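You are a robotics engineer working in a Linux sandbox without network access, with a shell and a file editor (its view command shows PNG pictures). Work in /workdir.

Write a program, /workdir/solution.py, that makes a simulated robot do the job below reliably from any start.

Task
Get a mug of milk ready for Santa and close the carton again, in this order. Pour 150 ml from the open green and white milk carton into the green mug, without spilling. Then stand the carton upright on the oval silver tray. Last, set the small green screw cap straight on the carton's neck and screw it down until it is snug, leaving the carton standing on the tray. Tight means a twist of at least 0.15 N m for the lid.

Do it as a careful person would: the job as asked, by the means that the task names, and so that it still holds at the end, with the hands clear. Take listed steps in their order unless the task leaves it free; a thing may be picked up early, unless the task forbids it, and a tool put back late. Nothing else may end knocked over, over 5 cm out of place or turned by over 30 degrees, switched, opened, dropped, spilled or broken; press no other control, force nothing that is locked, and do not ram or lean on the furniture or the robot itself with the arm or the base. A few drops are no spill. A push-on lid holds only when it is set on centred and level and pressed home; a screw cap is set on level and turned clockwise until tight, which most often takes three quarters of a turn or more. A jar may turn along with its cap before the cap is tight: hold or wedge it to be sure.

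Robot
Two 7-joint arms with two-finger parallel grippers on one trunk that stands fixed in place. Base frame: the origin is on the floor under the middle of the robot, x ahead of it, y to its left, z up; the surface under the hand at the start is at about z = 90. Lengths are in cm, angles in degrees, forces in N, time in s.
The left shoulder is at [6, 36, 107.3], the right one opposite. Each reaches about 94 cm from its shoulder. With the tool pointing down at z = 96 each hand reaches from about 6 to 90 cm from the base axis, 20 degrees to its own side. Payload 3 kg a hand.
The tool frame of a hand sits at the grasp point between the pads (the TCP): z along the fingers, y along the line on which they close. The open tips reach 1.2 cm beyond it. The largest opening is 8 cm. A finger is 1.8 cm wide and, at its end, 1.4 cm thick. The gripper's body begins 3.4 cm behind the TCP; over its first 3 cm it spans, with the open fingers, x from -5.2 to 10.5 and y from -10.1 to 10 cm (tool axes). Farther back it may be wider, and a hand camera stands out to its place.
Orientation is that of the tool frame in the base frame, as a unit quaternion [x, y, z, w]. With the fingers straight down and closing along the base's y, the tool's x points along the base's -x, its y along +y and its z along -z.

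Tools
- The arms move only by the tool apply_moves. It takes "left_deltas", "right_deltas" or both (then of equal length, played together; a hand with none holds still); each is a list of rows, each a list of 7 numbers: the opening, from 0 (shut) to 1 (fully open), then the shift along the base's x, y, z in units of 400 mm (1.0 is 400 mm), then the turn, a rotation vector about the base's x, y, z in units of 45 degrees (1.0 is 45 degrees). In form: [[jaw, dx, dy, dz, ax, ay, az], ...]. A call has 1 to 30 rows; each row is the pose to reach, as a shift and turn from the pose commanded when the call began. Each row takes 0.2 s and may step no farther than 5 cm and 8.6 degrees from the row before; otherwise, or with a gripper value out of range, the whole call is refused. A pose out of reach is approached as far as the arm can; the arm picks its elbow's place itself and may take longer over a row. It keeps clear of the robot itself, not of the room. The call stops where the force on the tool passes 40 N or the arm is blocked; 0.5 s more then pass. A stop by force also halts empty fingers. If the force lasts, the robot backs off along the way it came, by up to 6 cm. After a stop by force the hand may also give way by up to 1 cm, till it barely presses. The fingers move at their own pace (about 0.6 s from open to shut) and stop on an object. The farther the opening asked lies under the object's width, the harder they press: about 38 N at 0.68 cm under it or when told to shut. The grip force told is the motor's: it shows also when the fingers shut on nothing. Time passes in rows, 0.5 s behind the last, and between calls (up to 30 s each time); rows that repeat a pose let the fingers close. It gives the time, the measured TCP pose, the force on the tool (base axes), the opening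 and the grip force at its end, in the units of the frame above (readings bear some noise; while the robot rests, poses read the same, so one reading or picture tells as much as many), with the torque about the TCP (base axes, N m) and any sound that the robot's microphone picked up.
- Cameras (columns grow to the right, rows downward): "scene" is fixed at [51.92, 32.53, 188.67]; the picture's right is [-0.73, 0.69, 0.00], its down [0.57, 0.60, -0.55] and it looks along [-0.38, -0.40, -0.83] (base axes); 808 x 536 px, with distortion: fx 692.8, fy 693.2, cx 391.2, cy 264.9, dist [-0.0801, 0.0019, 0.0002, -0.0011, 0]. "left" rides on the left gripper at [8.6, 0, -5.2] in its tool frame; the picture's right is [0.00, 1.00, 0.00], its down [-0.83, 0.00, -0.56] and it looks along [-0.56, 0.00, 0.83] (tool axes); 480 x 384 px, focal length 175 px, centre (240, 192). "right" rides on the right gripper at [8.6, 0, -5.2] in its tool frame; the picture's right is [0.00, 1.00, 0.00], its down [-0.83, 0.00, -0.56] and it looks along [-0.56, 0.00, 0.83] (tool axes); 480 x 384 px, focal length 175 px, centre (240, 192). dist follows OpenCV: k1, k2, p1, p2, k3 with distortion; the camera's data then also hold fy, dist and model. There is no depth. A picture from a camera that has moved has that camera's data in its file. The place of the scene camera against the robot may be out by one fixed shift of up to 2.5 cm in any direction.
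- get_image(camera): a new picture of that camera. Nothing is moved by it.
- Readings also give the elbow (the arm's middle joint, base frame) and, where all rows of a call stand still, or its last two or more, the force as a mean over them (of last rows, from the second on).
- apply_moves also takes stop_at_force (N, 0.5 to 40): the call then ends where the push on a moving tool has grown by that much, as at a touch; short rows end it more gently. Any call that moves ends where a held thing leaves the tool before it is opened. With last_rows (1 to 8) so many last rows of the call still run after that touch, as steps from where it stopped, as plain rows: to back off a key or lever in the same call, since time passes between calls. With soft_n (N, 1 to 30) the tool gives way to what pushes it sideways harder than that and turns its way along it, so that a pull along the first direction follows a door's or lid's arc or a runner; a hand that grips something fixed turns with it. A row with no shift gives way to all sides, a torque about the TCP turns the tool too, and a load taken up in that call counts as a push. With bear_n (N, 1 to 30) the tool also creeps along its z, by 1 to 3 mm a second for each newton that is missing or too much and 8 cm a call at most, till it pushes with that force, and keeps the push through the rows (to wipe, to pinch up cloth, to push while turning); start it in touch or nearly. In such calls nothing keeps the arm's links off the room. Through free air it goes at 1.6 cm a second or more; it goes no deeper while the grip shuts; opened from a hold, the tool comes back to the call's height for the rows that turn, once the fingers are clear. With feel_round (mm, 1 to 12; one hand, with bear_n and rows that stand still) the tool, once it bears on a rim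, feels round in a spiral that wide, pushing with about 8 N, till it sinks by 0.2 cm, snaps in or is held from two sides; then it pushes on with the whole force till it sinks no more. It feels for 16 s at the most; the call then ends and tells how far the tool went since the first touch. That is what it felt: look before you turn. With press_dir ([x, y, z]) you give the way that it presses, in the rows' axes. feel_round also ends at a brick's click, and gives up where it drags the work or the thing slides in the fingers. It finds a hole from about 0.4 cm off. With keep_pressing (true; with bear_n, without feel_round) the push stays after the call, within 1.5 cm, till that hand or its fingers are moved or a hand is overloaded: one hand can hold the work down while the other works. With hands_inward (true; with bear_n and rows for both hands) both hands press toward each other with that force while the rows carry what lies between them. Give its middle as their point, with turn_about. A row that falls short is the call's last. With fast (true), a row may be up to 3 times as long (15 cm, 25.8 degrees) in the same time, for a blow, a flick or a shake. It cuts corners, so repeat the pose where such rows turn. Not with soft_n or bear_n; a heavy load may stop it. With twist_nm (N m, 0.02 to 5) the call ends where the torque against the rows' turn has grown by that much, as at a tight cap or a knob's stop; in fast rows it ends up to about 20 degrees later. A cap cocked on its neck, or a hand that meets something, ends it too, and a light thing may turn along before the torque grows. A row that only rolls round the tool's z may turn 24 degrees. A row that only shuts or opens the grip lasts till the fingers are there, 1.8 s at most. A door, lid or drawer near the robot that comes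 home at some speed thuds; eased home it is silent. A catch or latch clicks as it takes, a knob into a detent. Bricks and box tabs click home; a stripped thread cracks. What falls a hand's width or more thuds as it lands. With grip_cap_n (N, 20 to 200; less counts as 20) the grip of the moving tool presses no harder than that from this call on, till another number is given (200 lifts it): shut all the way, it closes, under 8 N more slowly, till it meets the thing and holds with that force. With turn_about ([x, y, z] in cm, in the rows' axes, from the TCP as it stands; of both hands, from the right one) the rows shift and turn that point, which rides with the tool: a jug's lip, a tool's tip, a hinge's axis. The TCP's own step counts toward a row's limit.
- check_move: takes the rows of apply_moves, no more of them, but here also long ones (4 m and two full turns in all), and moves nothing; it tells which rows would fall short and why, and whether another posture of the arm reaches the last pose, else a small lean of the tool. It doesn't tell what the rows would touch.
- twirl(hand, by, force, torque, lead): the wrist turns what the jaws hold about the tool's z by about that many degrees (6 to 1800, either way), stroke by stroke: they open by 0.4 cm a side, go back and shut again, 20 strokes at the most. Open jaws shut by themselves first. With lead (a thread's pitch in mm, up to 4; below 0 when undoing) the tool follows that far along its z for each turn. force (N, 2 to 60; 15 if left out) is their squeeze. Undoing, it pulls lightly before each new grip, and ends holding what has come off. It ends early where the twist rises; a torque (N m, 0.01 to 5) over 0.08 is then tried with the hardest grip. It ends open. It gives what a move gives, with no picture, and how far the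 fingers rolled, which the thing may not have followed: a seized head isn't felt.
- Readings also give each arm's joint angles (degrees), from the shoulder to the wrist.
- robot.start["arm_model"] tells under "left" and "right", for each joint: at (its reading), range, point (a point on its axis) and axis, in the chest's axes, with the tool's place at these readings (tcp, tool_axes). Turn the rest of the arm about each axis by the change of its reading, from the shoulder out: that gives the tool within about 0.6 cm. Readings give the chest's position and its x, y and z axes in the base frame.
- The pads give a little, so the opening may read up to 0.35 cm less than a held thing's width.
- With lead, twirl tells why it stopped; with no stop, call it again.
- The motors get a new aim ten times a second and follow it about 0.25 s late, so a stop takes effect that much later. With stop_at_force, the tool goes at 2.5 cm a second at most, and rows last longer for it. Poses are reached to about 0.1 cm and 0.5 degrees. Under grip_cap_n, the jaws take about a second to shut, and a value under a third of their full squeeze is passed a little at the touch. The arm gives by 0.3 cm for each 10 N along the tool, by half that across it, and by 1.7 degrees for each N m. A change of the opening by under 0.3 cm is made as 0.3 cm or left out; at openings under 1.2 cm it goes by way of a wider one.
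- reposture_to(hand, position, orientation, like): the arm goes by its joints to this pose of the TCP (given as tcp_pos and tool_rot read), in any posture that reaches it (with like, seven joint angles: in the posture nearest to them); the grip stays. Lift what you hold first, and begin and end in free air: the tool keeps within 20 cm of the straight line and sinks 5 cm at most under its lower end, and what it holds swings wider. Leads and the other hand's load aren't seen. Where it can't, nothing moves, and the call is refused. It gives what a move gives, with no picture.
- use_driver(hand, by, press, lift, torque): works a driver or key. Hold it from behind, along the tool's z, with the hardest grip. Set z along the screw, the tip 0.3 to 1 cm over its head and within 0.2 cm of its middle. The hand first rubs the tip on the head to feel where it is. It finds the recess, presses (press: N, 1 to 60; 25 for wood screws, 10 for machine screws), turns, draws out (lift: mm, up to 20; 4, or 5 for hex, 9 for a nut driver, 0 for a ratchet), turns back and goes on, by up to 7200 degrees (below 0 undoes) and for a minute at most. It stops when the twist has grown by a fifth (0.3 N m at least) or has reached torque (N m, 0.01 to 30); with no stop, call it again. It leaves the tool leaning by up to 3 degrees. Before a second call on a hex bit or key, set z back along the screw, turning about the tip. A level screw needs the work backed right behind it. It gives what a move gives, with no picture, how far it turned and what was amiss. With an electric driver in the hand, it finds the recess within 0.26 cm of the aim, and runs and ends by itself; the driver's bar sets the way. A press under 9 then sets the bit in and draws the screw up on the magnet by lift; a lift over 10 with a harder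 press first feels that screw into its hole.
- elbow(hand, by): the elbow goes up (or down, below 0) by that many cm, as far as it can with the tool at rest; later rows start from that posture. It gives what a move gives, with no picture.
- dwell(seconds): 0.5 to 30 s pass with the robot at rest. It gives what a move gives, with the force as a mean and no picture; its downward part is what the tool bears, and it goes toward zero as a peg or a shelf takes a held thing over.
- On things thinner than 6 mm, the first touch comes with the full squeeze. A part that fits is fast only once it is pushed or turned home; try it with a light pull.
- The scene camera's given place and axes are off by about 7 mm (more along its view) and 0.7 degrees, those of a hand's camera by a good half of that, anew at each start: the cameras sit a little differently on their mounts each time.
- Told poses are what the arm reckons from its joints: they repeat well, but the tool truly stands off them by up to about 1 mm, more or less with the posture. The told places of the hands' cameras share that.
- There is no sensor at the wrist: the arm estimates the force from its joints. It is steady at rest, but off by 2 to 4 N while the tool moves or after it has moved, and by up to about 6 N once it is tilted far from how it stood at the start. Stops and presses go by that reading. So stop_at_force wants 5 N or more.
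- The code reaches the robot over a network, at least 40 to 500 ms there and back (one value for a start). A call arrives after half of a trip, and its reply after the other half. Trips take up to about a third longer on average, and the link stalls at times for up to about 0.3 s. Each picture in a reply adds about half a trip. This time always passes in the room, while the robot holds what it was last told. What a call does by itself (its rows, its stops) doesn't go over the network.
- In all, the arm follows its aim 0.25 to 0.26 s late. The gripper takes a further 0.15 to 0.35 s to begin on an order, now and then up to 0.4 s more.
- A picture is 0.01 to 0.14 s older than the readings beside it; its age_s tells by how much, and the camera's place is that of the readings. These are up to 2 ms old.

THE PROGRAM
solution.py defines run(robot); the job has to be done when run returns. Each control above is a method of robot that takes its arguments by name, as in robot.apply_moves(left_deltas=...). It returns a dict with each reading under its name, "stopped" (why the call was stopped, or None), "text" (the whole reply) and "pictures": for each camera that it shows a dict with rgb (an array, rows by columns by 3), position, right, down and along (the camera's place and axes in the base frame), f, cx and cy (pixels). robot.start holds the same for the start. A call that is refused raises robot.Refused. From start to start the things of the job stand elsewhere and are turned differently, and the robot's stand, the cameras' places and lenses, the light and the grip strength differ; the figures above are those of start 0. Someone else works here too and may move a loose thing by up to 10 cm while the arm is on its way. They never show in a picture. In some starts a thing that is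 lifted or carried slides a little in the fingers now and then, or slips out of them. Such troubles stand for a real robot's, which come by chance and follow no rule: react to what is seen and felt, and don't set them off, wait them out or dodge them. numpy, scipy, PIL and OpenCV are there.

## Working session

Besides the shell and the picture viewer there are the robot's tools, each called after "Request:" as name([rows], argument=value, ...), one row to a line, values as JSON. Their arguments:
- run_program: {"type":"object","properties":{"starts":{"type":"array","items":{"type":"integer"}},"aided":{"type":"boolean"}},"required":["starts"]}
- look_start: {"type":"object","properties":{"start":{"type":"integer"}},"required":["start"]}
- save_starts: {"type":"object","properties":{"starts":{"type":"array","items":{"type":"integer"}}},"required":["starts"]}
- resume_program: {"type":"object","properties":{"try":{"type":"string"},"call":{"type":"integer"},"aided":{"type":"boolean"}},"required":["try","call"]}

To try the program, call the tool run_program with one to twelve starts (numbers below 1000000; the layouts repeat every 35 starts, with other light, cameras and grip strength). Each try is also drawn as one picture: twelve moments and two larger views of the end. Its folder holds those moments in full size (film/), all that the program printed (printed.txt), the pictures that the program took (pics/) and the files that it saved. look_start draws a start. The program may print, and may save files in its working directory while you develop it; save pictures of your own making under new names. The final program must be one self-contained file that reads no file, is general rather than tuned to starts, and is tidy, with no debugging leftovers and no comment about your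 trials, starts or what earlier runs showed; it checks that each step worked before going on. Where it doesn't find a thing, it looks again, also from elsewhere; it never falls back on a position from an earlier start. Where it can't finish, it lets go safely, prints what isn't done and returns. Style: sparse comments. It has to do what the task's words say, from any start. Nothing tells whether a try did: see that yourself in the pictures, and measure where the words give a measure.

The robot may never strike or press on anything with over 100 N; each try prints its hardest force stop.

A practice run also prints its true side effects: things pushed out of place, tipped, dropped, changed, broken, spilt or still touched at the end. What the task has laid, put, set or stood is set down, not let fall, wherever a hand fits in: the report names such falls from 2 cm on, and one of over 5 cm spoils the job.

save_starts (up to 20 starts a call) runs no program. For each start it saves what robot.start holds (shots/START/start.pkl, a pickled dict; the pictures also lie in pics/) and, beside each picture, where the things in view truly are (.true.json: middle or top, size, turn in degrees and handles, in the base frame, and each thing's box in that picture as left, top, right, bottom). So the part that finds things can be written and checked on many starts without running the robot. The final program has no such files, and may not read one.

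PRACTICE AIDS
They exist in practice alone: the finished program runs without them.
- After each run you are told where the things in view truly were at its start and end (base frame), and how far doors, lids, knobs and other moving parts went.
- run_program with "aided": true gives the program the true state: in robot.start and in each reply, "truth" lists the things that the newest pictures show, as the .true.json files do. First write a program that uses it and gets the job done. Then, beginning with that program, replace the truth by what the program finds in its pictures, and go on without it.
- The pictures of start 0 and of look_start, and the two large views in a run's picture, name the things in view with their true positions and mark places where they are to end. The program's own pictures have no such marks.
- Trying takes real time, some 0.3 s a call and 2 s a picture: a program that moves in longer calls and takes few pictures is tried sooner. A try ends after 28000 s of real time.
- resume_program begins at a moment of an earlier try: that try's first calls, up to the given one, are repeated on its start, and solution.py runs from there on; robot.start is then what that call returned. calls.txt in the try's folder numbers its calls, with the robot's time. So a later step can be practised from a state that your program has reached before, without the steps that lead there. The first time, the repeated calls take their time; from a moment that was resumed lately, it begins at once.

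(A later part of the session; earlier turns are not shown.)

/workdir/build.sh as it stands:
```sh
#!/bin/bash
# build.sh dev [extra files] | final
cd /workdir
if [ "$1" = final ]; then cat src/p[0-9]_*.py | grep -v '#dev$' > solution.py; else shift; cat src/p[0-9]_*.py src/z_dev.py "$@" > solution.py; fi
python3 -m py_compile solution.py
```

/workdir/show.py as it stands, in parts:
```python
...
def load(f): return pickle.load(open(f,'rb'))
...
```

```bash
cd /workdir; ./build.sh final; cp solution.py final_v2.py; wc -l solution.py; awk 'length>120' solution.py; grep -n "log(\|#dev\|truth\|open(\|\.q\b\|\.q2\|\.q3" solution.py; python3 -m pyflakes solution.py 2>&1 | head; sed -n 1,620p solution.py
```

```text
1332 solution.py
175:        return np.log(self.image.min(2) + 12)
179:        return np.log(self.image[..., 0] + 12)
520:    ungreen = np.log(view.image + 12) @ np.float32([0.5, -0.8, 0.5])
574:        return np.log(view.colours(self.wall).mean(2) + 10)
python3.13: No module named pyflakes
"""Pour 150 ml of milk into the mug, stand the carton on the tray and screw its cap on.

The left hand holds the carton. The right hand watches the level in the mug and fits the cap.
Lengths are in cm and angles in degrees.
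"""
from collections import namedtuple
from functools import cached_property

import cv2
import numpy as np
from scipy.spatial.transform import Rotation

UP = np.array([0.0, 0.0, 1.0])
FLAT = np.array([1.0, 1.0, 0.0])


class Trouble(Exception):
    pass


class Lost(Trouble):
    """A thing is not where it was expected."""


class Dropped(Trouble):
    """A held thing has left the fingers."""


# ---------------------------------------------------------------- geometry

def sin(a):
    return np.sin(np.radians(a))


def cos(a):
    return np.cos(np.radians(a))


def norm(v):
    return float(np.linalg.norm(v))


def unit(v):
    v = np.asarray(v, float)
    return v / np.maximum(np.linalg.norm(v, axis=-1, keepdims=True), 1e-9)


def wrap(a, period=360):
    return (a + period / 2) % period - period / 2


def heading(a):
    a = np.asarray(a, float)
    return np.stack([cos(a), sin(a), 0 * a], -1)


def bearing(v):
    return float(np.degrees(np.arctan2(v[1], v[0])))


def rotation(v):
    return Rotation.from_rotvec(np.asarray(v, float), degrees=True).as_matrix()


def turn_of(R):
    return Rotation.from_matrix(R).as_rotvec(degrees=True)


def frame(z, x):
    z = unit(z)
    x = unit(x - z * np.dot(x, z))
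    return np.column_stack([x, np.cross(z, x), z])


def pointing_down(a):
    return frame(-UP, heading(a))


def pointing_level(a):
    return frame(heading(a), UP)


def segment(a, b, n=10):
    return np.linspace(np.asarray(a, float), np.asarray(b, float), n)


def arc(radius, z, start=0, end=360, n=48):
    return radius * heading(start + (np.arange(n) + 0.5) * (end - start) / n) + z * UP


def grid(reach, step):
    ticks = [np.arange(-round(r / step), round(r / step) + 1) * step for r in reach]
    return np.stack(np.meshgrid(*ticks), -1).reshape(-1, len(ticks))


# ---------------------------------------------------------------- pictures

GREEN = np.array([-0.8, 0.9, -0.1])
LIGHT = np.array([0.4, 0.7, 0.6])
DARK = np.array([-1.0, -0.2, 0.0])
ANY = np.zeros(3)

CAMERA_PLACE = np.array([8.6, 0.0, -5.2])
CAMERA_DIP = 34.25
CAMERA_AXES = rotation([0, -CAMERA_DIP, 0]) @ rotation([0, 0, 90])

# Straight edges of one fully open finger and of the hand's body, in the tool frame.
FINGER_EDGES = np.array([
    [[0.86, 5.20, 0.975], [0.86, 4.15, 0.945]],
    [[0.87, 5.386, 0.60], [0.87, 5.393, -0.50]],
    [[0.87, 4.864, 0.60], [0.87, 4.878, -0.48]],
    [[0.60, 4.704, -0.63], [-0.60, 4.710, -0.624]],
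    [[-0.865, 4.70, -0.555], [-0.865, 4.14, -0.548]],
    [[0.92, 5.748, -0.986], [1.011, 6.399, -2.104]],
    [[-0.895, 4.905, -0.95], [-1.007, 5.497, -1.926]],
    [[0.895, 4.956, -0.964], [1.006, 5.589, -2.089]],
    [[1.409, 4.30, -3.404], [1.409, 1.20, -3.404]]])


def sample(image, uv):
    count = uv.size // 2
    rows = np.resize(uv.astype(np.float32), (count // 1000 + 1, 1000, 2))
    out = cv2.remap(image, rows, None, cv2.INTER_LINEAR, borderMode=cv2.BORDER_REPLICATE)
    return out.reshape((-1,) + image.shape[2:])[:count].reshape(uv.shape[:-1] + image.shape[2:])


class View:
    """A hand camera's picture, placed by the pose of the tool and the camera's mount on it."""

    def __init__(self, picture, place, axes, mount, opening=None):
        self.image = cv2.GaussianBlur(picture["rgb"].astype(np.float32), (0, 0), 0.7)
        self.origin = place + axes @ (CAMERA_PLACE + mount[:3])
        self.axes = axes @ rotation(mount[3:]) @ CAMERA_AXES
        self.focal = picture["f"]
        self.centre = np.array([picture["cx"], picture["cy"]]) - 0.5
        self.clear = np.zeros(self.image.shape[:2], np.uint8)
        self.clear[2:-2, 2:-2] = 1
        if opening is not None:
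            self.hide_hand(place, axes, opening / 2)

    def hide_hand(self, place, axes, half):
        def hide(points):
            uv = self.project(place + np.array(points) @ axes.T)
            cv2.fillConvexPoly(self.clear, cv2.convexHull(np.round(uv).astype(np.int32)), 0)

        for side in (-1, 1):
            for outline in ([(-0.1, 1.15), (1.55, 1.15), (1.7, -0.8), (-0.1, -0.8)],
                            [(0.6, -0.6), (1.75, -0.6), (2.7, -2.3), (2.7, -3.6), (1.0, -3.6)]):
                hide([(x, side * (half + y), z) for y, z in outline for x in (-1.05, 1.05)])
        hide([(x, y, -3.3) for x in (1.45, -3.0) for y in (-12, 12)])

    def project(self, points):
        q = (points - self.origin) @ self.axes
        return self.centre + self.focal * q[..., :2] / np.maximum(q[..., 2:], 0.1)

    def shows(self, points):
        return self.shows_pixel(self.project(points))

    def shows_pixel(self, uv):
        u, v = np.moveaxis(np.round(uv).astype(int), -1, 0)
        rows, columns = self.clear.shape
        return self.clear[np.clip(v, 0, rows - 1), np.clip(u, 0, columns - 1)] > 0

    def colours(self, points):
        return sample(self.image, self.project(points))

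    @cached_property
    def green(self):
        r, g, b = np.moveaxis(self.image, -1, 0)
        return np.clip((np.minimum(g - r + 0.35 * (g - b), g - b) / (g + 12) - 0.02) / 0.13, 0, 1)

    @cached_property
    def pale(self):
        """High on white and silver things, low on red wood and on green."""
        return np.log(self.image.min(2) + 12)

    @cached_property
    def red(self):
        return np.log(self.image[..., 0] + 12)

    def scale_at(self, point):
        return self.focal / norm(point - self.origin)

    def mean(self, feature, points, shifts):
        """For each shift of the points, the feature's mean over those that show; NaN if few do."""
        uv = self.project(points + shifts[:, None])
        shown = self.shows_pixel(uv)
        total = (sample(feature, uv) * shown).sum(1)
        return np.where(shown.mean(1) > 0.4, total / np.maximum(shown.sum(1), 1), np.nan)


def best(score, shifts, count=1, apart=3.0):
    """The best scores that lie apart from each other, with their shifts."""
    score, found = np.nan_to_num(score, nan=-9.0), []
    for _ in range(count):
        k = score.argmax()
        found.append((score[k], shifts[k]))
        score[np.linalg.norm(shifts - shifts[k], axis=1) < apart] = -9.0
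    return found


def flanks(eye, radius, low, high, n, tint=ANY):
    """The two outlines of a cylinder about z, as seen from the eye."""
    half = np.degrees(np.arccos(min(radius / max(norm(eye[:2]), 1e-6), 1)))
    line = segment(low * UP, high * UP, n)
    return [(line + radius * heading(bearing(eye) + a), line.mean(0), tint) for a in (-half, half)]


def placed(curves, place, axes):
    return [(place + points @ axes.T, place + axes @ inside, tint) for points, inside, tint in curves]


def outline(view, curves):
    """Pixels, tangents, outward normals and tints of curves given as (points, a point inside, tint inside)."""
    uv, along, out, tint = [], [], [], []
    for points, inside, colour in curves:
        p = view.project(points)
        t = unit(np.gradient(p, axis=0))
        n = t[:, ::-1] * [1, -1]
        n *= np.where(((p - view.project(inside)) * n).sum(1) < 0, -1, 1)[:, None]
        uv.append(p), along.append(t), out.append(n), tint.append(np.tile(colour, (len(p), 1)))
    return [np.concatenate(a) for a in (uv, along, out, tint)]


def contrast(view, feature, curves, shifts, widths):
    """For each shift of the tinted curves, how much the feature drops across them, over widths in pixels."""
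    curves = [curve for curve in curves if curve[2].any()]
    _, _, out, tint = outline(view, curves)
    uv = view.project(np.concatenate([curve[0] for curve in curves]) + shifts[:, None])
    drop = sum(sample(feature, uv - w * out) - sample(feature, uv + w * out) for w in widths) / len(widths)
    shown = view.shows_pixel(uv)
    return (np.tanh(2 * drop) * np.sign(tint[:, 1]) * shown).sum(1) / np.maximum(shown.sum(1), 0.7 * len(out))


def sharpness(view, curves, shifts):
    """For each shift of the curves, how much the colour changes across them."""
    out = outline(view, curves)[2]
    uv = view.project(np.concatenate([curve[0] for curve in curves]) + shifts[:, None])
    change = np.linalg.norm(sample(view.image, uv - 1.5 * out) - sample(view.image, uv + 1.5 * out), axis=-1)
    return np.tanh(change / 40).mean(1)


def trace_edges(view, curves, reach):
    """Seek each curve's edge along its normals."""
    uv, along, out, tint = outline(view, curves)
    steps = np.arange(-reach - 1, reach + 1.01, 0.5)
    line = uv[:, None] + out[:, None] * steps[:, None]
    profile = sum(sample(view.image, line + k * along[:, None]) for k in (-1, 0, 1)) / 3
    drop, steps = profile[:, :-2] - profile[:, 2:], steps[1:-1]
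    edge = np.where(tint.any(1)[:, None], (drop * tint[:, None]).sum(2), np.linalg.norm(drop, axis=2))
    crest = (edge[:, 1:-1] >= edge[:, :-2]) & (edge[:, 1:-1] >= edge[:, 2:])
    merit = crest * np.sqrt(np.maximum(edge[:, 1:-1], 0)) * np.exp(-0.5 * (steps[1:-1] / reach) ** 2)
    k, i = np.arange(len(uv)), merit.argmax(1) + 1
    a, b, c = edge[k, i - 1], edge[k, i], edge[k, i + 1]
    shift = steps[i] + np.clip(0.25 * (a - c) / np.minimum(a - 2 * b + c, -1e-6), -0.25, 0.25)
    shown = view.shows_pixel(uv + 2 * out) & view.shows_pixel(uv - 2 * out)
    strength = np.clip((b - 2.5) / 5, 0, 1) * crest[k, i - 1] * shown
    return uv + out * shift[:, None], out, strength, shown


def fit_edges(views, model, guess, spread, reaches=(5, 3, 2, 1.5)):
    """Fit the curves of model(x) to the edges in the views.

    Returns x, the share of the shown points that lie on an edge, and the share that shows.
    """
    guess, spread = np.array(guess, float), np.array(spread, float)
    x = guess.copy()
    for reach in reaches:
        traced = [trace_edges(view, model(x), reach) for view in views]
        found, out, strength, shown = (np.concatenate(a) for a in zip(*traced))

        def miss(y):
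            points = np.concatenate([curve[0] for curve in model(y)])
            return ((np.concatenate([view.project(points) for view in views]) - found) * out).sum(1)

        r = miss(x)
        slope = np.column_stack([(miss(x + d) - r) * 1e3 for d in np.diag(spread * 1e-3)])
        step = np.zeros(len(x))
        for width in (reach, reach / 2, reach / 3, reach / 3):
            w = strength / (1 + ((r + slope @ step) / width) ** 2) ** 2
            step = -np.linalg.solve(slope.T @ (slope * w[:, None]) + np.eye(len(x)),
                                    slope.T @ (w * r) + (x - guess) / spread)
        x = x + step * spread
    good = (np.abs(miss(x)) < 1.0) & (strength > 0.3)
    return x, good.sum() / max(shown.sum(), 1), shown.mean()


def find_mount(pictures):
    """How a camera truly sits on its hand, from the edges of the open fingers in its pictures."""
    lines = [segment(a * side, b * side, 7) for side in ([1, 1, 1], [1, -1, 1]) for a, b in FINGER_EDGES]
    views = [View(p, np.zeros(3), np.eye(3), np.zeros(6)) for p in pictures]

    def model(x):
        R = rotation(x[3:])
        return [((line - CAMERA_PLACE - x[:3]) @ R + CAMERA_PLACE, UP, ANY) for line in lines]

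    across, along = np.arange(-1.2, 1.21, 0.08), np.arange(-1.8, 1.81, 0.15)
    shifts = np.stack(np.meshgrid(across, across, along), -1).reshape(-1, 3) @ CAMERA_AXES.T
    score = np.zeros(len(shifts))
    slopes = [[cv2.Sobel(v.image, -1, *d) / 8 for d in ((1, 0), (0, 1))] for v in views]
    for line in lines:
        t = unit(np.diff(views[0].project(line[[0, -1]]), axis=0))[0]
        edge = np.mean([np.minimum(np.linalg.norm(gx * t[1] - gy * t[0], axis=2), 15)
                        - 0.5 * np.minimum(np.linalg.norm(gx * t[0] + gy * t[1], axis=2), 15)
                        for gx, gy in slopes], 0).astype(np.float32)
        score += sample(edge, views[0].project(line[::2, None] - shifts)).sum(0)
    guess = np.r_[shifts[score.argmax()], 0, 0, 0]
    return fit_edges(views, model, guess, [1.0] * 3 + [0.6] * 3, (4, 3, 2, 1.5))[0]


Fit = namedtuple("Fit", "place axes contrast support")


def fit_thing(view, feature, edges_for, place, attitudes, axes, reach, spread):
    """Fit the edges of a thing near a place, in one of the attitudes. Reach and spread go by the axes."""
    scale = view.scale_at(place)
    step = max(0.1, 1.4 / scale)
    shifts = grid(reach, step) @ axes.T
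    tried, fits = [], []
    for R in attitudes:
        edges = placed(edges_for((view.origin - place) @ R), place, R)
        tried.append((*best(contrast(view, feature, edges, shifts, (0.8 * step * scale, 2 * step * scale)),
                            shifts)[0], R))
    for _, shift, R in sorted(tried, key=lambda t: -t[0])[:3]:
        edges = edges_for((view.origin - place - shift) @ R)

        def pose(x):
            return place + shift + axes @ x[:3], axes @ rotation(x[3:]) @ axes.T @ R

        x, support, _ = fit_edges([view], lambda x: placed(edges, *pose(x)), np.zeros(6), spread,
                                  (max(3, 0.2 * scale), max(2.5, 0.12 * scale), 2, 1.5))
        sharp = contrast(view, feature, placed(edges, *pose(x)), np.zeros((1, 3)), (2, 3))[0]
        fits.append(Fit(*pose(x), sharp, support))
    return max(fits, key=lambda fit: fit.contrast + fit.support)


# ---------------------------------------------------------------- the carton

TABLE = 90.0

# The carton's frame lies in the middle of the neck's mouth: z up, x through a side with a flap.
CARTON_HEIGHT = 23.23
CARTON_WIDTH = 6.7
ROOF = -1.15
FLANGE, FLANGE_RADIUS = -1.01, 1.65
NECK_RADIUS, LIP = 1.05, 0.9


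def neck_edges(eye):
    near = bearing(eye)
    edges = [(arc(FLANGE_RADIUS, FLANGE, near - 100, near + 100, 20), FLANGE * UP, -GREEN)]
    if eye[2] < 1.5 * norm(eye[:2]):
        edges += flanks(eye, NECK_RADIUS, -0.55, -0.08, 5)
        rim = near + (180 if eye[2] > 0 else 0)
        edges.append((arc(NECK_RADIUS, 0, rim - 65, rim + 65, 10), -0.5 * UP, ANY))
    return edges


def carton_edges(eye):
    """The edges of the carton's upper end that the eye sees."""
    edges = neck_edges(eye)
    for quarter in range(4):
        R, flap = rotation([0, 0, 90 * quarter]), quarter % 2 == 0
        half = 3.47 if flap else 3.3
        if (eye @ R)[0] < half + 0.1 * norm(eye):
            lines = [segment([half, 1.6 * s, ROOF], [half, 3.1 * s, ROOF], 5) for s in (-1, 1)]
            inside = np.array([0, 0, ROOF - 0.3 * (eye[2] < 0.5 * norm(eye))])
        elif flap:
            lines = [segment([3.56, 2.85 * s, -1.4], [3.56, 0.28 * s, -4.0], 10) for s in (-1, 1)]
            inside = np.array([half, 0, ROOF])
        else:
            lines = [segment([half, -2.8, -1.76], [half, 2.8, -1.76], 16)]
            inside = np.array([half, 0, ROOF])
        edges += placed([(line, inside, GREEN) for line in lines], np.zeros(3), R)
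    return edges


def fit_carton(view, *search):
    fit = fit_thing(view, view.green, carton_edges, *search)
    return fit if fit.contrast > 0.2 and fit.support > 0.35 and fit.contrast + fit.support > 0.75 else None


def standing_carton(view, top, side, reach=1.5, turns=(0, 90)):
    """The pose of the upright carton near a guess of its top and of a side's heading, or None."""
    return fit_carton(view, top, [rotation((side + a) * UP) for a in turns], np.eye(3), (reach, reach, 0),
                      (0.5, 0.5, 0.07, 0.05, 0.05, 4))


def find_carton(view, floor=TABLE):
    middle = view.origin * FLAT + (floor + CARTON_HEIGHT) * UP
    shifts = grid((25, 35, 0), 0.5)
    rings = [view.mean(view.green, middle + arc(radius, ROOF, n=12), shifts) for radius in (1.0, 2.7, 5.6)]
    for _, shift in best(rings[1] - (rings[0] + rings[2]) / 2, shifts, 3):
        found = standing_carton(view, middle + shift, 0, 0.8, range(0, 180, 6))
        if found:
            return found
    return None


def held_carton(view, top, carton, tool):
    """The pose of the carton in the fingers, which may have slid from the pose given; or None."""
    attitudes = [rotation(swing * tool[:, 1]) @ carton for swing in (-3, 0, 3)]
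    for slide in (0, 4, 6):
        fit = fit_carton(view, top - slide * tool[:, 0], attitudes, tool, (3.6, 0, 0.8), (0.4, 0.1, 0.3, 0.3, 1.5, 0.3))
        if fit:
            return fit
    return None


# ---------------------------------------------------------------- the mug, the tray and the cap

MUG_RIM, MUG_RADIUS = TABLE + 9.5, 3.85
TRAY_FLOOR, TRAY_RIM, TRAY_HALVES = TABLE + 1.93, TABLE + 3.2, np.array([16.25, 10.6, 1.0])
CAP_RADIUS, CAP_HEIGHT = 1.35, 1.15


def green_spokes(view, mug, radii):
    spokes = mug + heading(np.arange(0, 360, 3))[:, None] * radii[:, None] - 2 * UP
    return (sample(view.green, view.project(spokes)) * view.shows(spokes)).mean(1)


def rim_of(mug, radius=MUG_RADIUS):
    return [(mug + arc(radius, 0, n=60), mug, LIGHT)]


def fit_mug(view, guess, reach):
    """The middle of the mug's rim within reach of a guess, or None."""
    guess = guess * FLAT + MUG_RIM * UP
    scale = view.scale_at(guess)
    shifts = grid((reach, reach, 0), max(0.12, 1.5 / scale))
    fits = []
    for score, shift in best(contrast(view, view.pale, rim_of(guess), shifts, (1.5, 3)), shifts, 3 if reach > 3 else 1):
        x, support, shown = fit_edges([view], lambda x: rim_of(x[:3], x[3]), [*(guess + shift), MUG_RADIUS],
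                                      (0.5, 0.5, 0.02, 0.4 / scale), (3, 2, 1.5))
        outside = green_spokes(view, x[:3], np.linspace(4.5, 6.0, 4)).max()
        if support > 0.6 and shown > 0.5 and outside > 0.3:
            fits.append((score + support, x[:3]))
    return max(fits, key=lambda f: f[0])[1] if fits else None


def find_handle(view, mug):
    """The heading of the mug's handle as seen from above, or None."""
    green = green_spokes(view, mug, np.linspace(4.8, 7.0, 8))
    score = sum(np.roll(green, k) for k in (-1, 0, 1)) / 3 - np.maximum(np.roll(green, 8), np.roll(green, -8)) / 2
    return 3.0 * score.argmax() if score.max() > 0.3 else None


def oval(x):
    middle = np.array([x[0], x[1], TRAY_RIM])
    return [(middle + (arc(1, 0, n=72) * TRAY_HALVES) @ rotation([0, 0, x[2]]).T, middle, LIGHT)]


def fit_tray(view, guess, reach):
    """The middle of the tray within reach of a guess and the heading of its length, or None."""
    shifts = grid((reach, reach, 0), 0.7)
    tried = [(*best(contrast(view, view.pale, oval([*guess[:2], turn]), shifts, (3,)), shifts)[0], turn)
             for turn in range(0, 180, 10)]
    score, shift, turn = max(tried, key=lambda t: t[0])
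    x, support, shown = fit_edges([view], oval, [*(guess + shift)[:2], turn], (1, 1, 6), (4, 3, 3))
    return (np.array([x[0], x[1], TRAY_RIM]), x[2]) if score > 0.28 and support > 0.3 and shown > 0.6 else None


def cap_outline(eye):
    """The cap as seen from above. Its frame lies in the middle of its lower rim."""
    near = bearing(eye)
    return [(arc(1.2, CAP_HEIGHT - 0.05, near + 100, near + 260, 14), CAP_HEIGHT * UP, GREEN),
            (arc(CAP_RADIUS, 0.05, near - 80, near + 80, 14), np.zeros(3), GREEN)]


def cap_skirt(eye):
    """The lower part of the cap as seen from its side."""
    rim = bearing(eye) + (0 if eye[2] > 0 else 180)
    return ([(arc(CAP_RADIUS - 0.06, 0, rim - 70, rim + 70, 20), 0.5 * UP, DARK)]
            + flanks(eye, CAP_RADIUS, 0.08, 0.16, 3, DARK) + flanks(eye, CAP_RADIUS - 0.03, 0.3, 0.55, 5, DARK))


def lying_cap(view, guess, reach):
    """The foot of the cap that lies at the height of the guess and within reach of it, or None."""
    shifts = grid((reach, reach, 0), max(0.1, 1.2 / view.scale_at(guess)))
    rings = [view.mean(view.green, guess + arc(radius, CAP_HEIGHT / 2, n=12), shifts) for radius in (0.7, 2.3)]
    spread = [0.5] * 2 + [0.02] * 4
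    fits = [fit_thing(view, view.green, cap_outline, guess + shift, [np.eye(3)], np.eye(3), (0.6, 0.6, 0), spread)
            for score, shift in best(rings[0] - rings[1], shifts, 4) if score > 0.6]
    fit = max(fits, key=lambda f: f.contrast + f.support, default=None)
    return fit.place if fit and fit.contrast > 0.7 and fit.support > 0.55 else None


def sight_axes(view, point):
    """Axes with x along the level line of sight to the point and z up."""
    return rotation(bearing(point - view.origin) * UP)


def neck_from_side(view, top):
    """The middle of the bare neck's mouth, seen from close by at about its height; or None."""
    eye, axes = view.origin - top, sight_axes(view, top)
    near = bearing(eye)
    edges = flanks(eye, NECK_RADIUS, -0.85, -0.08, 12) + [
        (arc(NECK_RADIUS, 0, near + 110, near + 250, 14), -0.5 * UP, ANY),
        (arc(FLANGE_RADIUS, FLANGE, near - 80, near + 80, 10), FLANGE * UP, ANY)]
    shifts = (grid((0.16, 0.5, 0.28), 0.04) * [3, 1, 1]) @ axes.T
    guess = top + best(sharpness(view, placed(edges, top, np.eye(3)), shifts), shifts)[0][1]
    x, support, _ = fit_edges([view], lambda x: placed(edges, x, np.eye(3)), guess, [0.2] * 3, (3, 2, 1.5))
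    return x if support > 0.55 else None


def cap_from_side(view, top, foot):
    """The cap's offset from the neck's mouth, sideways and up, and its roll, in the view's axes; or None."""
    axes = sight_axes(view, top)
    cap = fit_thing(view, view.red, cap_skirt, foot, [np.eye(3)], axes, (0, 0.6, 0.7), (0.2, 0.3, 0.3, 4, 1, 0.01))
    if cap.contrast < 0.4 or cap.support < 0.5:
        return None
    return *((cap.place - top) @ axes)[1:], turn_of(cap.axes) @ axes[:, 0]


def cap_on_neck(view, top):
    """The height of the cap's lower rim over the neck's mouth and its roll, seen from close by; or None."""
    near, along = bearing(view.origin - top), sight_axes(view, top)[:, 0]
    rim = [(arc(CAP_RADIUS - 0.04, 0, near - 55, near + 55, 30), 0.5 * UP, DARK)]
    shifts = grid((0, 0, 0.7), 0.02) - 0.3 * UP
    ungreen = np.log(view.image + 12) @ np.float32([0.5, -0.8, 0.5])
    tried = []
    for roll in range(-12, 13):
        score = contrast(view, ungreen, placed(rim, top, rotation(roll * along)), shifts, (1.5, 3))
        tried.append((*best(score, shifts)[0], roll))
    score, shift, roll = max(tried, key=lambda t: t[0])
    return (shift[2], roll) if score > 0.15 else None


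def cap_from_above(view, top, foot):
    """The cap's sideways offset from the neck, in the view's axes; or None."""
    axes, spread = sight_axes(view, top), (0.4, 0.3, 0.1, 0.01, 0.01, 0.01)
    neck = fit_thing(view, view.green, lambda eye: neck_edges(eye)[:1], top, [np.eye(3)], axes, (0.6, 0.6, 0), spread)
    cap = fit_thing(view, view.green, lambda eye: cap_outline(eye)[1:], foot, [np.eye(3)], axes, (0.6, 0.2, 0), spread)
    if min(neck.support, cap.support) < 0.5:
        return None
    return (cap.place - neck.place) @ sight_axes(view, neck.place)[:, 1]


# ---------------------------------------------------------------- the milk

MUG_FLOOR, MUG_BORE = TABLE + 0.75, 3.45
TILTS = np.arange(30, 140, 0.1)


def kept_at(tilt):
    """The ml that the carton keeps when it leans by the tilt."""
    back = np.linspace(-ROOF, CARTON_HEIGHT, 200)
    wet = CARTON_WIDTH / 2 - LIP + back * (cos(tilt) / sin(tilt))[..., None]
    return CARTON_WIDTH * np.ptp(back) * np.clip(wet, 0, CARTON_WIDTH).mean(-1)


def tilt_keeping(volume):
    return float(np.interp(-volume, -kept_at(TILTS), TILTS))


class Gauge:
    """Reads the ml in the mug off its far wall, against how that wall looked when the mug was empty."""

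    HEIGHTS = np.arange(MUG_FLOOR - 1.0, MUG_RIM - 1.5, 0.05)

    def __init__(self):
        self.mug = self.wall = self.empty = None

    def aim(self, view, mug):
        ring = mug * FLAT + MUG_BORE * heading(bearing(mug - view.origin) + np.arange(-54, 45, 2))
        self.mug, self.wall = mug, ring + self.HEIGHTS[:, None, None] * UP
        if self.empty is None:
            self.take_as_empty(view)

    def take_as_empty(self, view):
        self.empty = self.shade(view)

    def shade(self, view):
        return np.log(view.colours(self.wall).mean(2) + 10)

    def in_place(self, view):
        return contrast(view, view.pale, rim_of(self.mug), np.zeros((1, 3)), (1.5, 3))[0] > 0.3

    def splashed(self, before, view):
        gain = (self.shade(view) - self.shade(before))[self.HEIGHTS < MUG_FLOOR + 5]
        return np.sum(gain - np.median(gain) > 0.25) >= 60

    def volume(self, view):
        """The milk's edge is a sharp step in brightness, with the wall over it unchanged."""
        gain = np.quantile(self.shade(view) - self.empty, 0.3, axis=1)
        step = np.correlate(gain, np.r_[np.ones(6), 0, -np.ones(6)] / 6)
        over = np.correlate(np.pad(step, (0, 23)), np.r_[np.zeros(8), np.ones(16)] / 16)
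        score = step - 2 * np.maximum(over, 0)
        if score.max() < 0.08:
            return 0.0
        return max(self.HEIGHTS[6 + score.argmax()] - MUG_FLOOR, 0) * np.pi * MUG_BORE ** 2


# ---------------------------------------------------------------- the hands

def looking_down(eye):
    axes = pointing_down(180) @ rotation([0, CAMERA_DIP, 0])
    return np.asarray(eye, float) - axes @ CAMERA_PLACE, axes


def row_count(shift, turn, step, swing):
    return max(1, int(np.ceil(max(norm(shift) / step, norm(turn) / swing))))


def eased(count):
    """Shares of the way for a move that begins and ends gently, no step being over 1 / count."""
    if count < 2:
        return np.ones(1)
    speed = np.minimum(np.minimum(np.arange(1, count + 3), np.arange(count + 2, 0, -1)), 3)
    return np.cumsum(speed) / speed.sum()


class Hand:
    def __init__(self, robot, readings, name):
        self.robot, self.readings, self.name = robot, readings, name
        self.jaw = 1.0
        self.open_pictures = [robot.start["pictures"][name]]
        self.mount = find_mount(self.open_pictures)

    @property
```

Request:
run_program(starts=[1032,1033,1034,1035,1036,1037,1038,1039,1040,1041,1042,1043])

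```text
start 1032: the program ran to its end; ended at 274 s after 213 calls; force stops 0; side effects: none; picture: runs/056_start1032/film.png
truly, at the start (base frame, cm): milk carton middle [34.9, -3.3, 101.6], turned 128.0 degrees; mug middle [36.1, 16.3, 94.7], turned -137.0 degrees; silver tray middle [32.4, -43.8, 91.7], turned -80.0 degrees; table lamp middle [34.9, -64.8, 107.5], turned -90.0 degrees; lid middle [31.0, -23.0, 90.5], turned -90.0 degrees; berry sprig middle [45.9, -18.5, 92.7], turned -80.0 degrees; fir garland middle [63.2, -50.2, 103.3], turned -90.0 degrees
truly, at the end (base frame, cm): milk carton middle [32.2, -40.2, 103.6], turned 169.0 degrees; mug middle [36.1, 16.3, 94.7], turned -137.0 degrees; silver tray middle [32.4, -43.8, 91.7], turned -80.0 degrees; lid middle [32.2, -40.2, 115.0], turned -56.0 degrees; berry sprig middle [45.9, -18.5, 92.7], turned -80.0 degrees; table lamp middle [34.9, -64.8, 107.5], turned -90.0 degrees; left sideboard drawer middle [47.2, -3.6, 76.1], slid to 0.0 (shut 0.0, open 34.0)
truly, parts that move: left sideboard drawer slides from 0 (shut) to 340 (open) mm: 0 at the start, 0 to 0 on the way, 0 at the end; wide sideboard drawer slides from 0 (shut) to 340 (open) mm: 0 at the start, 0 to 0 on the way, 0 at the end
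The mug holds about 150 ml.
Done.

start 1033: the program ran to its end; ended at 237 s after 215 calls; force stops 0; side effects: none; picture: runs/056_start1033/film.png
truly, at the start (base frame, cm): milk carton middle [27.5, -11.3, 101.6], turned 85.0 degrees; mug middle [27.0, 14.1, 94.7], turned 7.0 degrees; silver tray middle [27.4, -43.8, 91.7], turned -80.0 degrees; table lamp middle [29.9, -64.8, 107.5], turned -90.0 degrees; fir garland middle [58.2, -50.2, 103.3], turned -90.0 degrees; berry sprig middle [40.9, -18.5, 92.7], turned -80.0 degrees
truly, at the end (base frame, cm): milk carton middle [26.9, -41.6, 103.6], turned 80.0 degrees; mug middle [27.0, 14.1, 94.7], turned 7.0 degrees; silver tray middle [27.4, -43.8, 91.7], turned -80.0 degrees; lid middle [26.9, -41.6, 115.0], turned -40.0 degrees; berry sprig middle [40.9, -18.5, 92.7], turned -80.0 degrees; table lamp middle [29.9, -64.8, 107.5], turned -90.0 degrees; left sideboard drawer middle [42.2, -3.6, 76.1], slid to 0.0 (shut 0.0, open 34.0)
truly, parts that move: left sideboard drawer slides from 0 (shut) to 340 (open) mm: 0 at the start, 0 to 0 on the way, 0 at the end; wide sideboard drawer slides from 0 (shut) to 340 (open) mm: 0 at the start, 0 to 0 on the way, 0 at the end
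The mug holds about 148 ml.
Done.

start 1034: the program ran to its end; ended at 241 s after 204 calls; force stops 0; side effects: none; picture: runs/056_start1034/film.png
truly, at the start (base frame, cm): milk carton middle [29.7, -13.1, 101.6], turned -120.0 degrees; mug middle [37.4, 7.1, 94.7], turned -54.0 degrees; silver tray middle [32.4, -43.8, 91.7], turned -80.0 degrees; table lamp middle [34.9, -64.8, 107.5], turned -90.0 degrees; berry sprig middle [45.9, -18.5, 92.7], turned -80.0 degrees; fir garland middle [63.2, -50.2, 103.3], turned -90.0 degrees
truly, at the end (base frame, cm): milk carton middle [32.0, -41.6, 103.6], turned -100.0 degrees; mug middle [37.4, 7.1, 94.7], turned -54.0 degrees; silver tray middle [32.4, -43.8, 91.7], turned -80.0 degrees; lid middle [32.0, -41.6, 115.1], turned -54.0 degrees; berry sprig middle [45.9, -18.5, 92.7], turned -80.0 degrees; table lamp middle [34.9, -64.8, 107.5], turned -90.0 degrees; left sideboard drawer middle [47.2, -3.6, 76.1], slid to 0.0 (shut 0.0, open 34.0)
truly, parts that move: left sideboard drawer slides from 0 (shut) to 340 (open) mm: 0 at the start, 0 to 0 on the way, 0 at the end; wide sideboard drawer slides from 0 (shut) to 340 (open) mm: 0 at the start, 0 to 0 on the way, 0 at the end
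The mug holds about 148 ml.
Done.

start 1035: the program ran to its end; ended at 235 s after 203 calls; force stops 0; side effects: none; picture: runs/056_start1035/film.png
truly, at the start (base frame, cm): milk carton middle [29.2, -15.0, 101.6], turned 155.0 degrees; mug middle [26.9, 13.8, 94.7], turned -176.0 degrees; silver tray middle [27.4, -43.8, 91.7], turned -80.0 degrees; table lamp middle [29.9, -64.8, 107.5], turned -90.0 degrees; fir garland middle [58.2, -50.2, 103.3], turned -90.0 degrees; berry sprig middle [40.9, -18.5, 92.7], turned -80.0 degrees
truly, at the end (base frame, cm): milk carton middle [26.7, -41.3, 103.6], turned 170.0 degrees; mug middle [26.9, 13.8, 94.7], turned -176.0 degrees; silver tray middle [27.4, -43.8, 91.7], turned -80.0 degrees; lid middle [26.7, -41.3, 115.0], turned -54.0 degrees; berry sprig middle [40.9, -18.5, 92.7], turned -80.0 degrees; table lamp middle [29.9, -64.8, 107.5], turned -90.0 degrees; left sideboard drawer middle [42.2, -3.6, 76.1], slid to 0.0 (shut 0.0, open 34.0)
truly, parts that move: left sideboard drawer slides from 0 (shut) to 340 (open) mm: 0 at the start, 0 to 0 on the way, 0 at the end; wide sideboard drawer slides from 0 (shut) to 340 (open) mm: 0 at the start, 0 to 0 on the way, 0 at the end
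The mug holds about 150 ml.
Done.

start 1036: the program ran to its end; ended at 270 s after 191 calls; force stops 0; side effects: none; picture: runs/056_start1036/film.png
truly, at the start (base frame, cm): milk carton middle [25.8, -7.8, 101.6], turned 69.0 degrees; mug middle [27.1, 13.7, 94.7], turned 1.0 degrees; silver tray middle [27.4, -38.8, 91.7], turned -80.0 degrees; table lamp middle [29.9, -59.8, 107.5], turned -90.0 degrees; fir garland middle [58.2, -45.2, 103.3], turned -90.0 degrees; berry sprig middle [40.9, -13.5, 92.7], turned -80.0 degrees; lid middle [26.0, -18.0, 90.5], turned -90.0 degrees
truly, at the end (base frame, cm): milk carton middle [26.9, -36.6, 103.6], turned 81.0 degrees; mug middle [27.1, 13.7, 94.7], turned 1.0 degrees; silver tray middle [27.4, -38.8, 91.7], turned -80.0 degrees; lid middle [26.9, -36.6, 115.0], turned -55.0 degrees; berry sprig middle [40.9, -13.5, 92.7], turned -80.0 degrees; table lamp middle [29.9, -59.8, 107.5], turned -90.0 degrees; left sideboard drawer middle [42.2, 1.4, 76.1], slid to 0.0 (shut 0.0, open 34.0)
truly, parts that move: left sideboard drawer slides from 0 (shut) to 340 (open) mm: 0 at the start, 0 to 0 on the way, 0 at the end; wide sideboard drawer slides from 0 (shut) to 340 (open) mm: 0 at the start, 0 to 0 on the way, 0 at the end
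The mug holds about 151 ml.
Done.

start 1037: the program ran to its end; ended at 228 s after 197 calls; force stops 0; side effects: none; picture: runs/056_start1037/film.png
truly, at the start (base frame, cm): milk carton middle [29.5, -10.3, 101.6], turned -99.0 degrees; mug middle [32.0, 3.6, 94.7], turned 42.0 degrees; silver tray middle [27.4, -38.8, 91.7], turned -80.0 degrees; table lamp middle [29.9, -59.8, 107.5], turned -90.0 degrees; fir garland middle [58.2, -45.2, 103.3], turned -90.0 degrees; berry sprig middle [40.9, -13.5, 92.7], turned -80.0 degrees
truly, at the end (base frame, cm): milk carton middle [26.9, -36.8, 103.6], turned -100.0 degrees; mug middle [32.0, 3.6, 94.7], turned 42.0 degrees; silver tray middle [27.4, -38.8, 91.7], turned -80.0 degrees; lid middle [26.9, -36.8, 115.0], turned -40.0 degrees; berry sprig middle [40.9, -13.5, 92.7], turned -80.0 degrees; table lamp middle [29.9, -59.8, 107.5], turned -90.0 degrees; left sideboard drawer middle [42.2, 1.4, 76.1], slid to 0.0 (shut 0.0, open 34.0)
truly, parts that move: left sideboard drawer slides from 0 (shut) to 340 (open) mm: 0 at the start, 0 to 0 on the way, 0 at the end; wide sideboard drawer slides from 0 (shut) to 340 (open) mm: 0 at the start, 0 to 0 on the way, 0 at the end
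The mug holds about 150 ml.
Done.

start 1038: the program ran to its end; ended at 236 s after 194 calls; force stops 0; side effects: none; picture: runs/056_start1038/film.png
truly, at the start (base frame, cm): milk carton middle [25.9, -9.6, 101.6], turned 136.0 degrees; mug middle [33.4, 18.4, 94.7], turned -173.0 degrees; silver tray middle [27.4, -38.8, 91.7], turned -80.0 degrees; table lamp middle [29.9, -59.8, 107.5], turned -90.0 degrees; berry sprig middle [40.9, -13.5, 92.7], turned -80.0 degrees; fir garland middle [58.2, -45.2, 103.3], turned -90.0 degrees
truly, at the end (base frame, cm): milk carton middle [26.9, -36.2, 103.6], turned 170.0 degrees; mug middle [33.4, 18.4, 94.7], turned -173.0 degrees; silver tray middle [27.4, -38.8, 91.7], turned -80.0 degrees; lid middle [26.9, -36.2, 115.0], turned -39.0 degrees; berry sprig middle [40.9, -13.5, 92.7], turned -80.0 degrees; table lamp middle [29.9, -59.8, 107.5], turned -90.0 degrees; left sideboard drawer middle [42.2, 1.4, 76.1], slid to 0.0 (shut 0.0, open 34.0)
truly, parts that move: left sideboard drawer slides from 0 (shut) to 340 (open) mm: 0 at the start, 0 to 0 on the way, 0 at the end; wide sideboard drawer slides from 0 (shut) to 340 (open) mm: 0 at the start, 0 to 0 on the way, 0 at the end
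The mug holds about 150 ml.
Done.

start 1039: the program ran to its end; ended at 254 s after 196 calls; force stops 0; side effects: none; picture: runs/056_start1039/film.png
truly, at the start (base frame, cm): milk carton middle [35.0, 4.9, 101.6], turned -102.0 degrees; mug middle [30.6, 23.1, 94.7], turned 172.0 degrees; silver tray middle [27.4, -38.8, 91.7], turned -80.0 degrees; berry sprig middle [40.9, -13.5, 92.7], turned -80.0 degrees
truly, at the end (base frame, cm): milk carton middle [26.9, -36.6, 103.6], turned -100.0 degrees; mug middle [30.6, 23.1, 94.7], turned 172.0 degrees; silver tray middle [27.4, -38.8, 91.7], turned -80.0 degrees; lid middle [26.9, -36.6, 115.1], turned -38.0 degrees; berry sprig middle [40.9, -13.5, 92.7], turned -80.0 degrees; table lamp middle [29.9, -59.8, 107.5], turned -90.0 degrees; left sideboard drawer middle [42.2, 1.4, 76.1], slid to 0.0 (shut 0.0, open 34.0)
truly, parts that move: left sideboard drawer slides from 0 (shut) to 340 (open) mm: 0 at the start, 0 to 0 on the way, 0 at the end
The mug holds about 151 ml.
Done.

start 1040: the program ran to its end; ended at 307 s after 193 calls; force stops 0; side effects: none; picture: runs/056_start1040/film.png
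truly, at the start (base frame, cm): milk carton middle [32.5, -13.5, 101.6], turned 53.0 degrees; mug middle [35.9, 1.2, 94.7], turned 17.0 degrees; silver tray middle [32.4, -43.8, 91.7], turned -80.0 degrees; table lamp middle [34.9, -64.8, 107.5], turned -90.0 degrees; fir garland middle [63.2, -50.2, 103.3], turned -90.0 degrees; berry sprig middle [45.9, -18.5, 92.7], turned -80.0 degrees
truly, at the end (base frame, cm): milk carton middle [31.8, -41.6, 103.6], turned 80.0 degrees; mug middle [34.0, -3.8, 94.7], turned 10.0 degrees; silver tray middle [32.4, -43.8, 91.7], turned -80.0 degrees; lid middle [31.8, -41.6, 115.0], turned -55.0 degrees; berry sprig middle [45.9, -18.5, 92.7], turned -80.0 degrees; table lamp middle [34.9, -64.8, 107.5], turned -90.0 degrees; left sideboard drawer middle [47.2, -3.6, 76.1], slid to 0.0 (shut 0.0, open 34.0)
truly, parts that move: left sideboard drawer slides from 0 (shut) to 340 (open) mm: 0 at the start, 0 to 0 on the way, 0 at the end
The mug holds about 148 ml.
Done.

start 1041: the program ran to its end; ended at 216 s after 169 calls; force stops 0; side effects: none; picture: runs/056_start1041/film.png
truly, at the start (base frame, cm): milk carton middle [29.9, -16.1, 101.6], turned 12.0 degrees; mug middle [36.3, -3.8, 94.7], turned 95.0 degrees; silver tray middle [32.4, -43.8, 91.7], turned -80.0 degrees; table lamp middle [34.9, -64.8, 107.5], turned -90.0 degrees; berry sprig middle [45.9, -18.5, 92.7], turned -80.0 degrees
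truly, at the end (base frame, cm): milk carton middle [32.0, -40.3, 103.6], turned -10.0 degrees; mug middle [36.3, -3.8, 94.7], turned 95.0 degrees; silver tray middle [32.4, -43.8, 91.7], turned -80.0 degrees; berry sprig middle [45.9, -18.5, 92.7], turned -80.0 degrees; left sideboard drawer middle [47.2, -3.6, 76.1], slid to 0.0 (shut 0.0, open 34.0)
truly, parts that move: left sideboard drawer slides from 0 (shut) to 340 (open) mm: 0 at the start, 0 to 0 on the way, 0 at the end; wide sideboard drawer slides from 0 (shut) to 340 (open) mm: 0 at the start, 0 to 0 on the way, 0 at the end
The mug holds about 151 ml.
Stopped: the hand finds no room to pick up the cap. Not done: screw the cap on.

start 1042: the program ran to its end; ended at 239 s after 204 calls; force stops 0; side effects: none; picture: runs/056_start1042/film.png
truly, at the start (base frame, cm): milk carton middle [32.2, -3.8, 101.6], turned -169.0 degrees; mug middle [26.3, 17.2, 94.7], turned 84.0 degrees; silver tray middle [27.4, -43.8, 91.7], turned -80.0 degrees; table lamp middle [29.9, -64.8, 107.5], turned -90.0 degrees; fir garland middle [58.2, -50.2, 103.3], turned -90.0 degrees; berry sprig middle [40.9, -18.5, 92.7], turned -80.0 degrees; lid middle [26.0, -23.0, 90.5], turned -90.0 degrees
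truly, at the end (base frame, cm): milk carton middle [27.0, -41.2, 103.6], turned 170.0 degrees; mug middle [26.3, 17.2, 94.7], turned 84.0 degrees; silver tray middle [27.4, -43.8, 91.7], turned -80.0 degrees; lid middle [27.0, -41.2, 115.0], turned -55.0 degrees; berry sprig middle [40.9, -18.5, 92.7], turned -80.0 degrees; table lamp middle [29.9, -64.8, 107.5], turned -90.0 degrees; left sideboard drawer middle [42.2, -3.6, 76.1], slid to 0.0 (shut 0.0, open 34.0)
truly, parts that move: left sideboard drawer slides from 0 (shut) to 340 (open) mm: 0 at the start, 0 to 0 on the way, 0 at the end; wide sideboard drawer slides from 0 (shut) to 340 (open) mm: 0 at the start, 0 to 0 on the way, 0 at the end
The mug holds about 151 ml.
Done.

start 1043: the program ran to its end; ended at 270 s after 204 calls; force stops 0; side effects: none; picture: runs/056_start1043/film.png
truly, at the start (base frame, cm): milk carton middle [27.7, -4.4, 101.6], turned 125.0 degrees; mug middle [32.1, 18.7, 94.7], turned 138.0 degrees; silver tray middle [27.4, -33.8, 91.7], turned -80.0 degrees; fir garland middle [58.2, -40.2, 103.3], turned -90.0 degrees; table lamp middle [29.9, -54.8, 107.5], turned -90.0 degrees
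truly, at the end (base frame, cm): milk carton middle [27.1, -31.5, 103.6], turned 171.0 degrees; mug middle [32.1, 18.7, 94.7], turned 138.0 degrees; silver tray middle [27.4, -33.8, 91.7], turned -80.0 degrees; lid middle [27.1, -31.5, 115.0], turned -54.0 degrees; berry sprig middle [40.9, -8.5, 92.7], turned -80.0 degrees; table lamp middle [29.9, -54.8, 107.5], turned -90.0 degrees; left sideboard drawer middle [42.2, 6.4, 76.1], slid to 0.0 (shut 0.0, open 34.0)
truly, parts that move: left sideboard drawer slides from 0 (shut) to 340 (open) mm: 0 at the start, 0 to 0 on the way, 0 at the end
The mug holds about 148 ml.
Done.
```

View /workdir/runs/056_start1041/film.png

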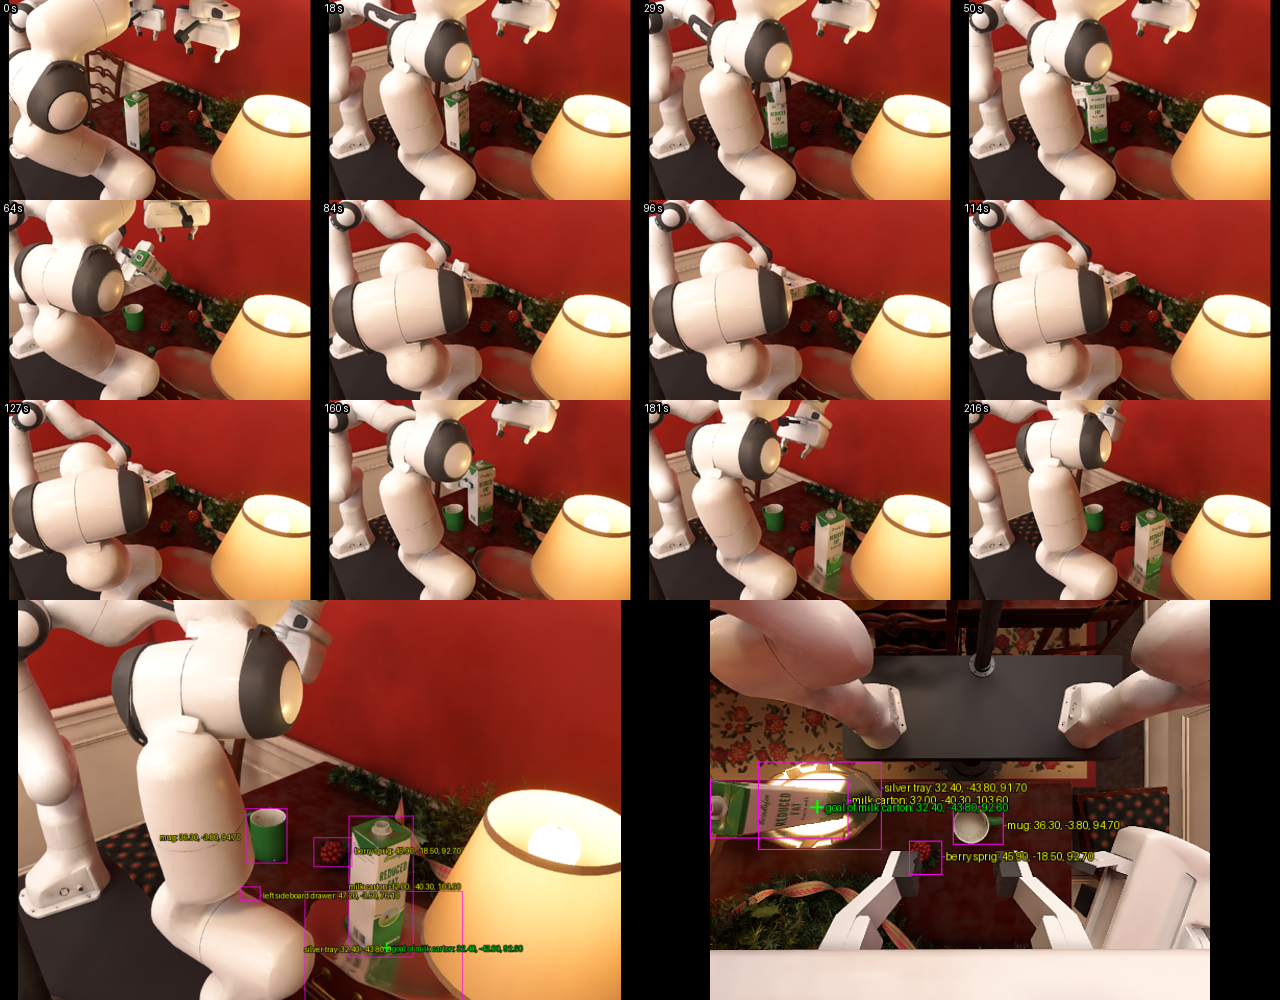

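```bash
cd /workdir; tail -32 runs/056_start1041/calls.txt | cut -c1-200; ls runs/056_start1041/pics | tail -24; cat runs/056_start1041/printed.txt
```

```text
138 159.9 s get_image
139 160.3 s get_image
140 163.3 s apply_moves
141 163.5 s get_image
142 167.8 s apply_moves
143 171.2 s apply_moves
144 173.2 s apply_moves
145 175.3 s apply_moves
146 178.9 s apply_moves
147 181.0 s apply_moves
148 181.2 s get_image
149 184.3 s apply_moves
150 184.5 s get_image
151 184.9 s check_move
152 187.2 s apply_moves
153 187.5 s get_image
154 189.8 s apply_moves
155 193.9 s apply_moves
156 194.8 s apply_moves
157 195.1 s get_image
158 196.2 s apply_moves
159 198.3 s apply_moves
160 200.4 s apply_moves
161 203.6 s apply_moves
162 205.9 s apply_moves
163 208.1 s apply_moves
164 209.0 s apply_moves
165 211.2 s apply_moves
166 211.5 s get_image
167 213.8 s apply_moves
168 214.0 s get_image
169 216.2 s apply_moves
147_right.json
147_right.png
151_right.json
151_right.png
158_right.json
158_right.png
161_left.json
161_left.png
162_right.json
162_right.png
164_left.json
164_left.png
173_right.json
173_right.png
175_right.json
175_right.png
178_right.json
178_right.png
183_right.json
183_right.png
193_right.json
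193_right.png
195_right.json
195_right.png
The mug holds about 151 ml.
Stopped: the hand finds no room to pick up the cap. Not done: screw the cap on.
```

```bash
cd /workdir; python3 - <<'EOF'
import cv2, numpy as np
d='runs/056_start1041/pics/'
ims=[cv2.imread(d+f'{n}_right.png') for n in (173,175,178,183,193,195)]
ims=[cv2.resize(i,None,fx=1.25,fy=1.25,interpolation=cv2.INTER_CUBIC) for i in ims]
cv2.imwrite('v/a.png',np.vstack([np.hstack(ims[:3]),np.hstack(ims[3:])]))
import json
for n in (173,175,178,183,193,195): print(n, {k:v for k,v in json.load(open(d+f'{n}_right.json')).items() if k in ('position','along')})
EOF
```

```text
173 {'position': [30.96, -19.92, 138.14], 'along': [0.0004, 0.0017, -1.0]}
175 {'position': [25.78, -28.07, 130.85], 'along': [0.2428, 0.2435, -0.9391]}
178 {'position': [25.77, -27.93, 110.69], 'along': [0.248, 0.2491, -0.9362]}
183 {'position': [25.81, -27.83, 102.19], 'along': [0.2449, 0.2406, -0.9392]}
193 {'position': [30.95, -19.83, 138.18], 'along': [-0.0018, -0.0, -1.0]}
195 {'position': [30.95, -7.92, 138.19], 'along': [-0.0017, -0.0001, -1.0]}
```

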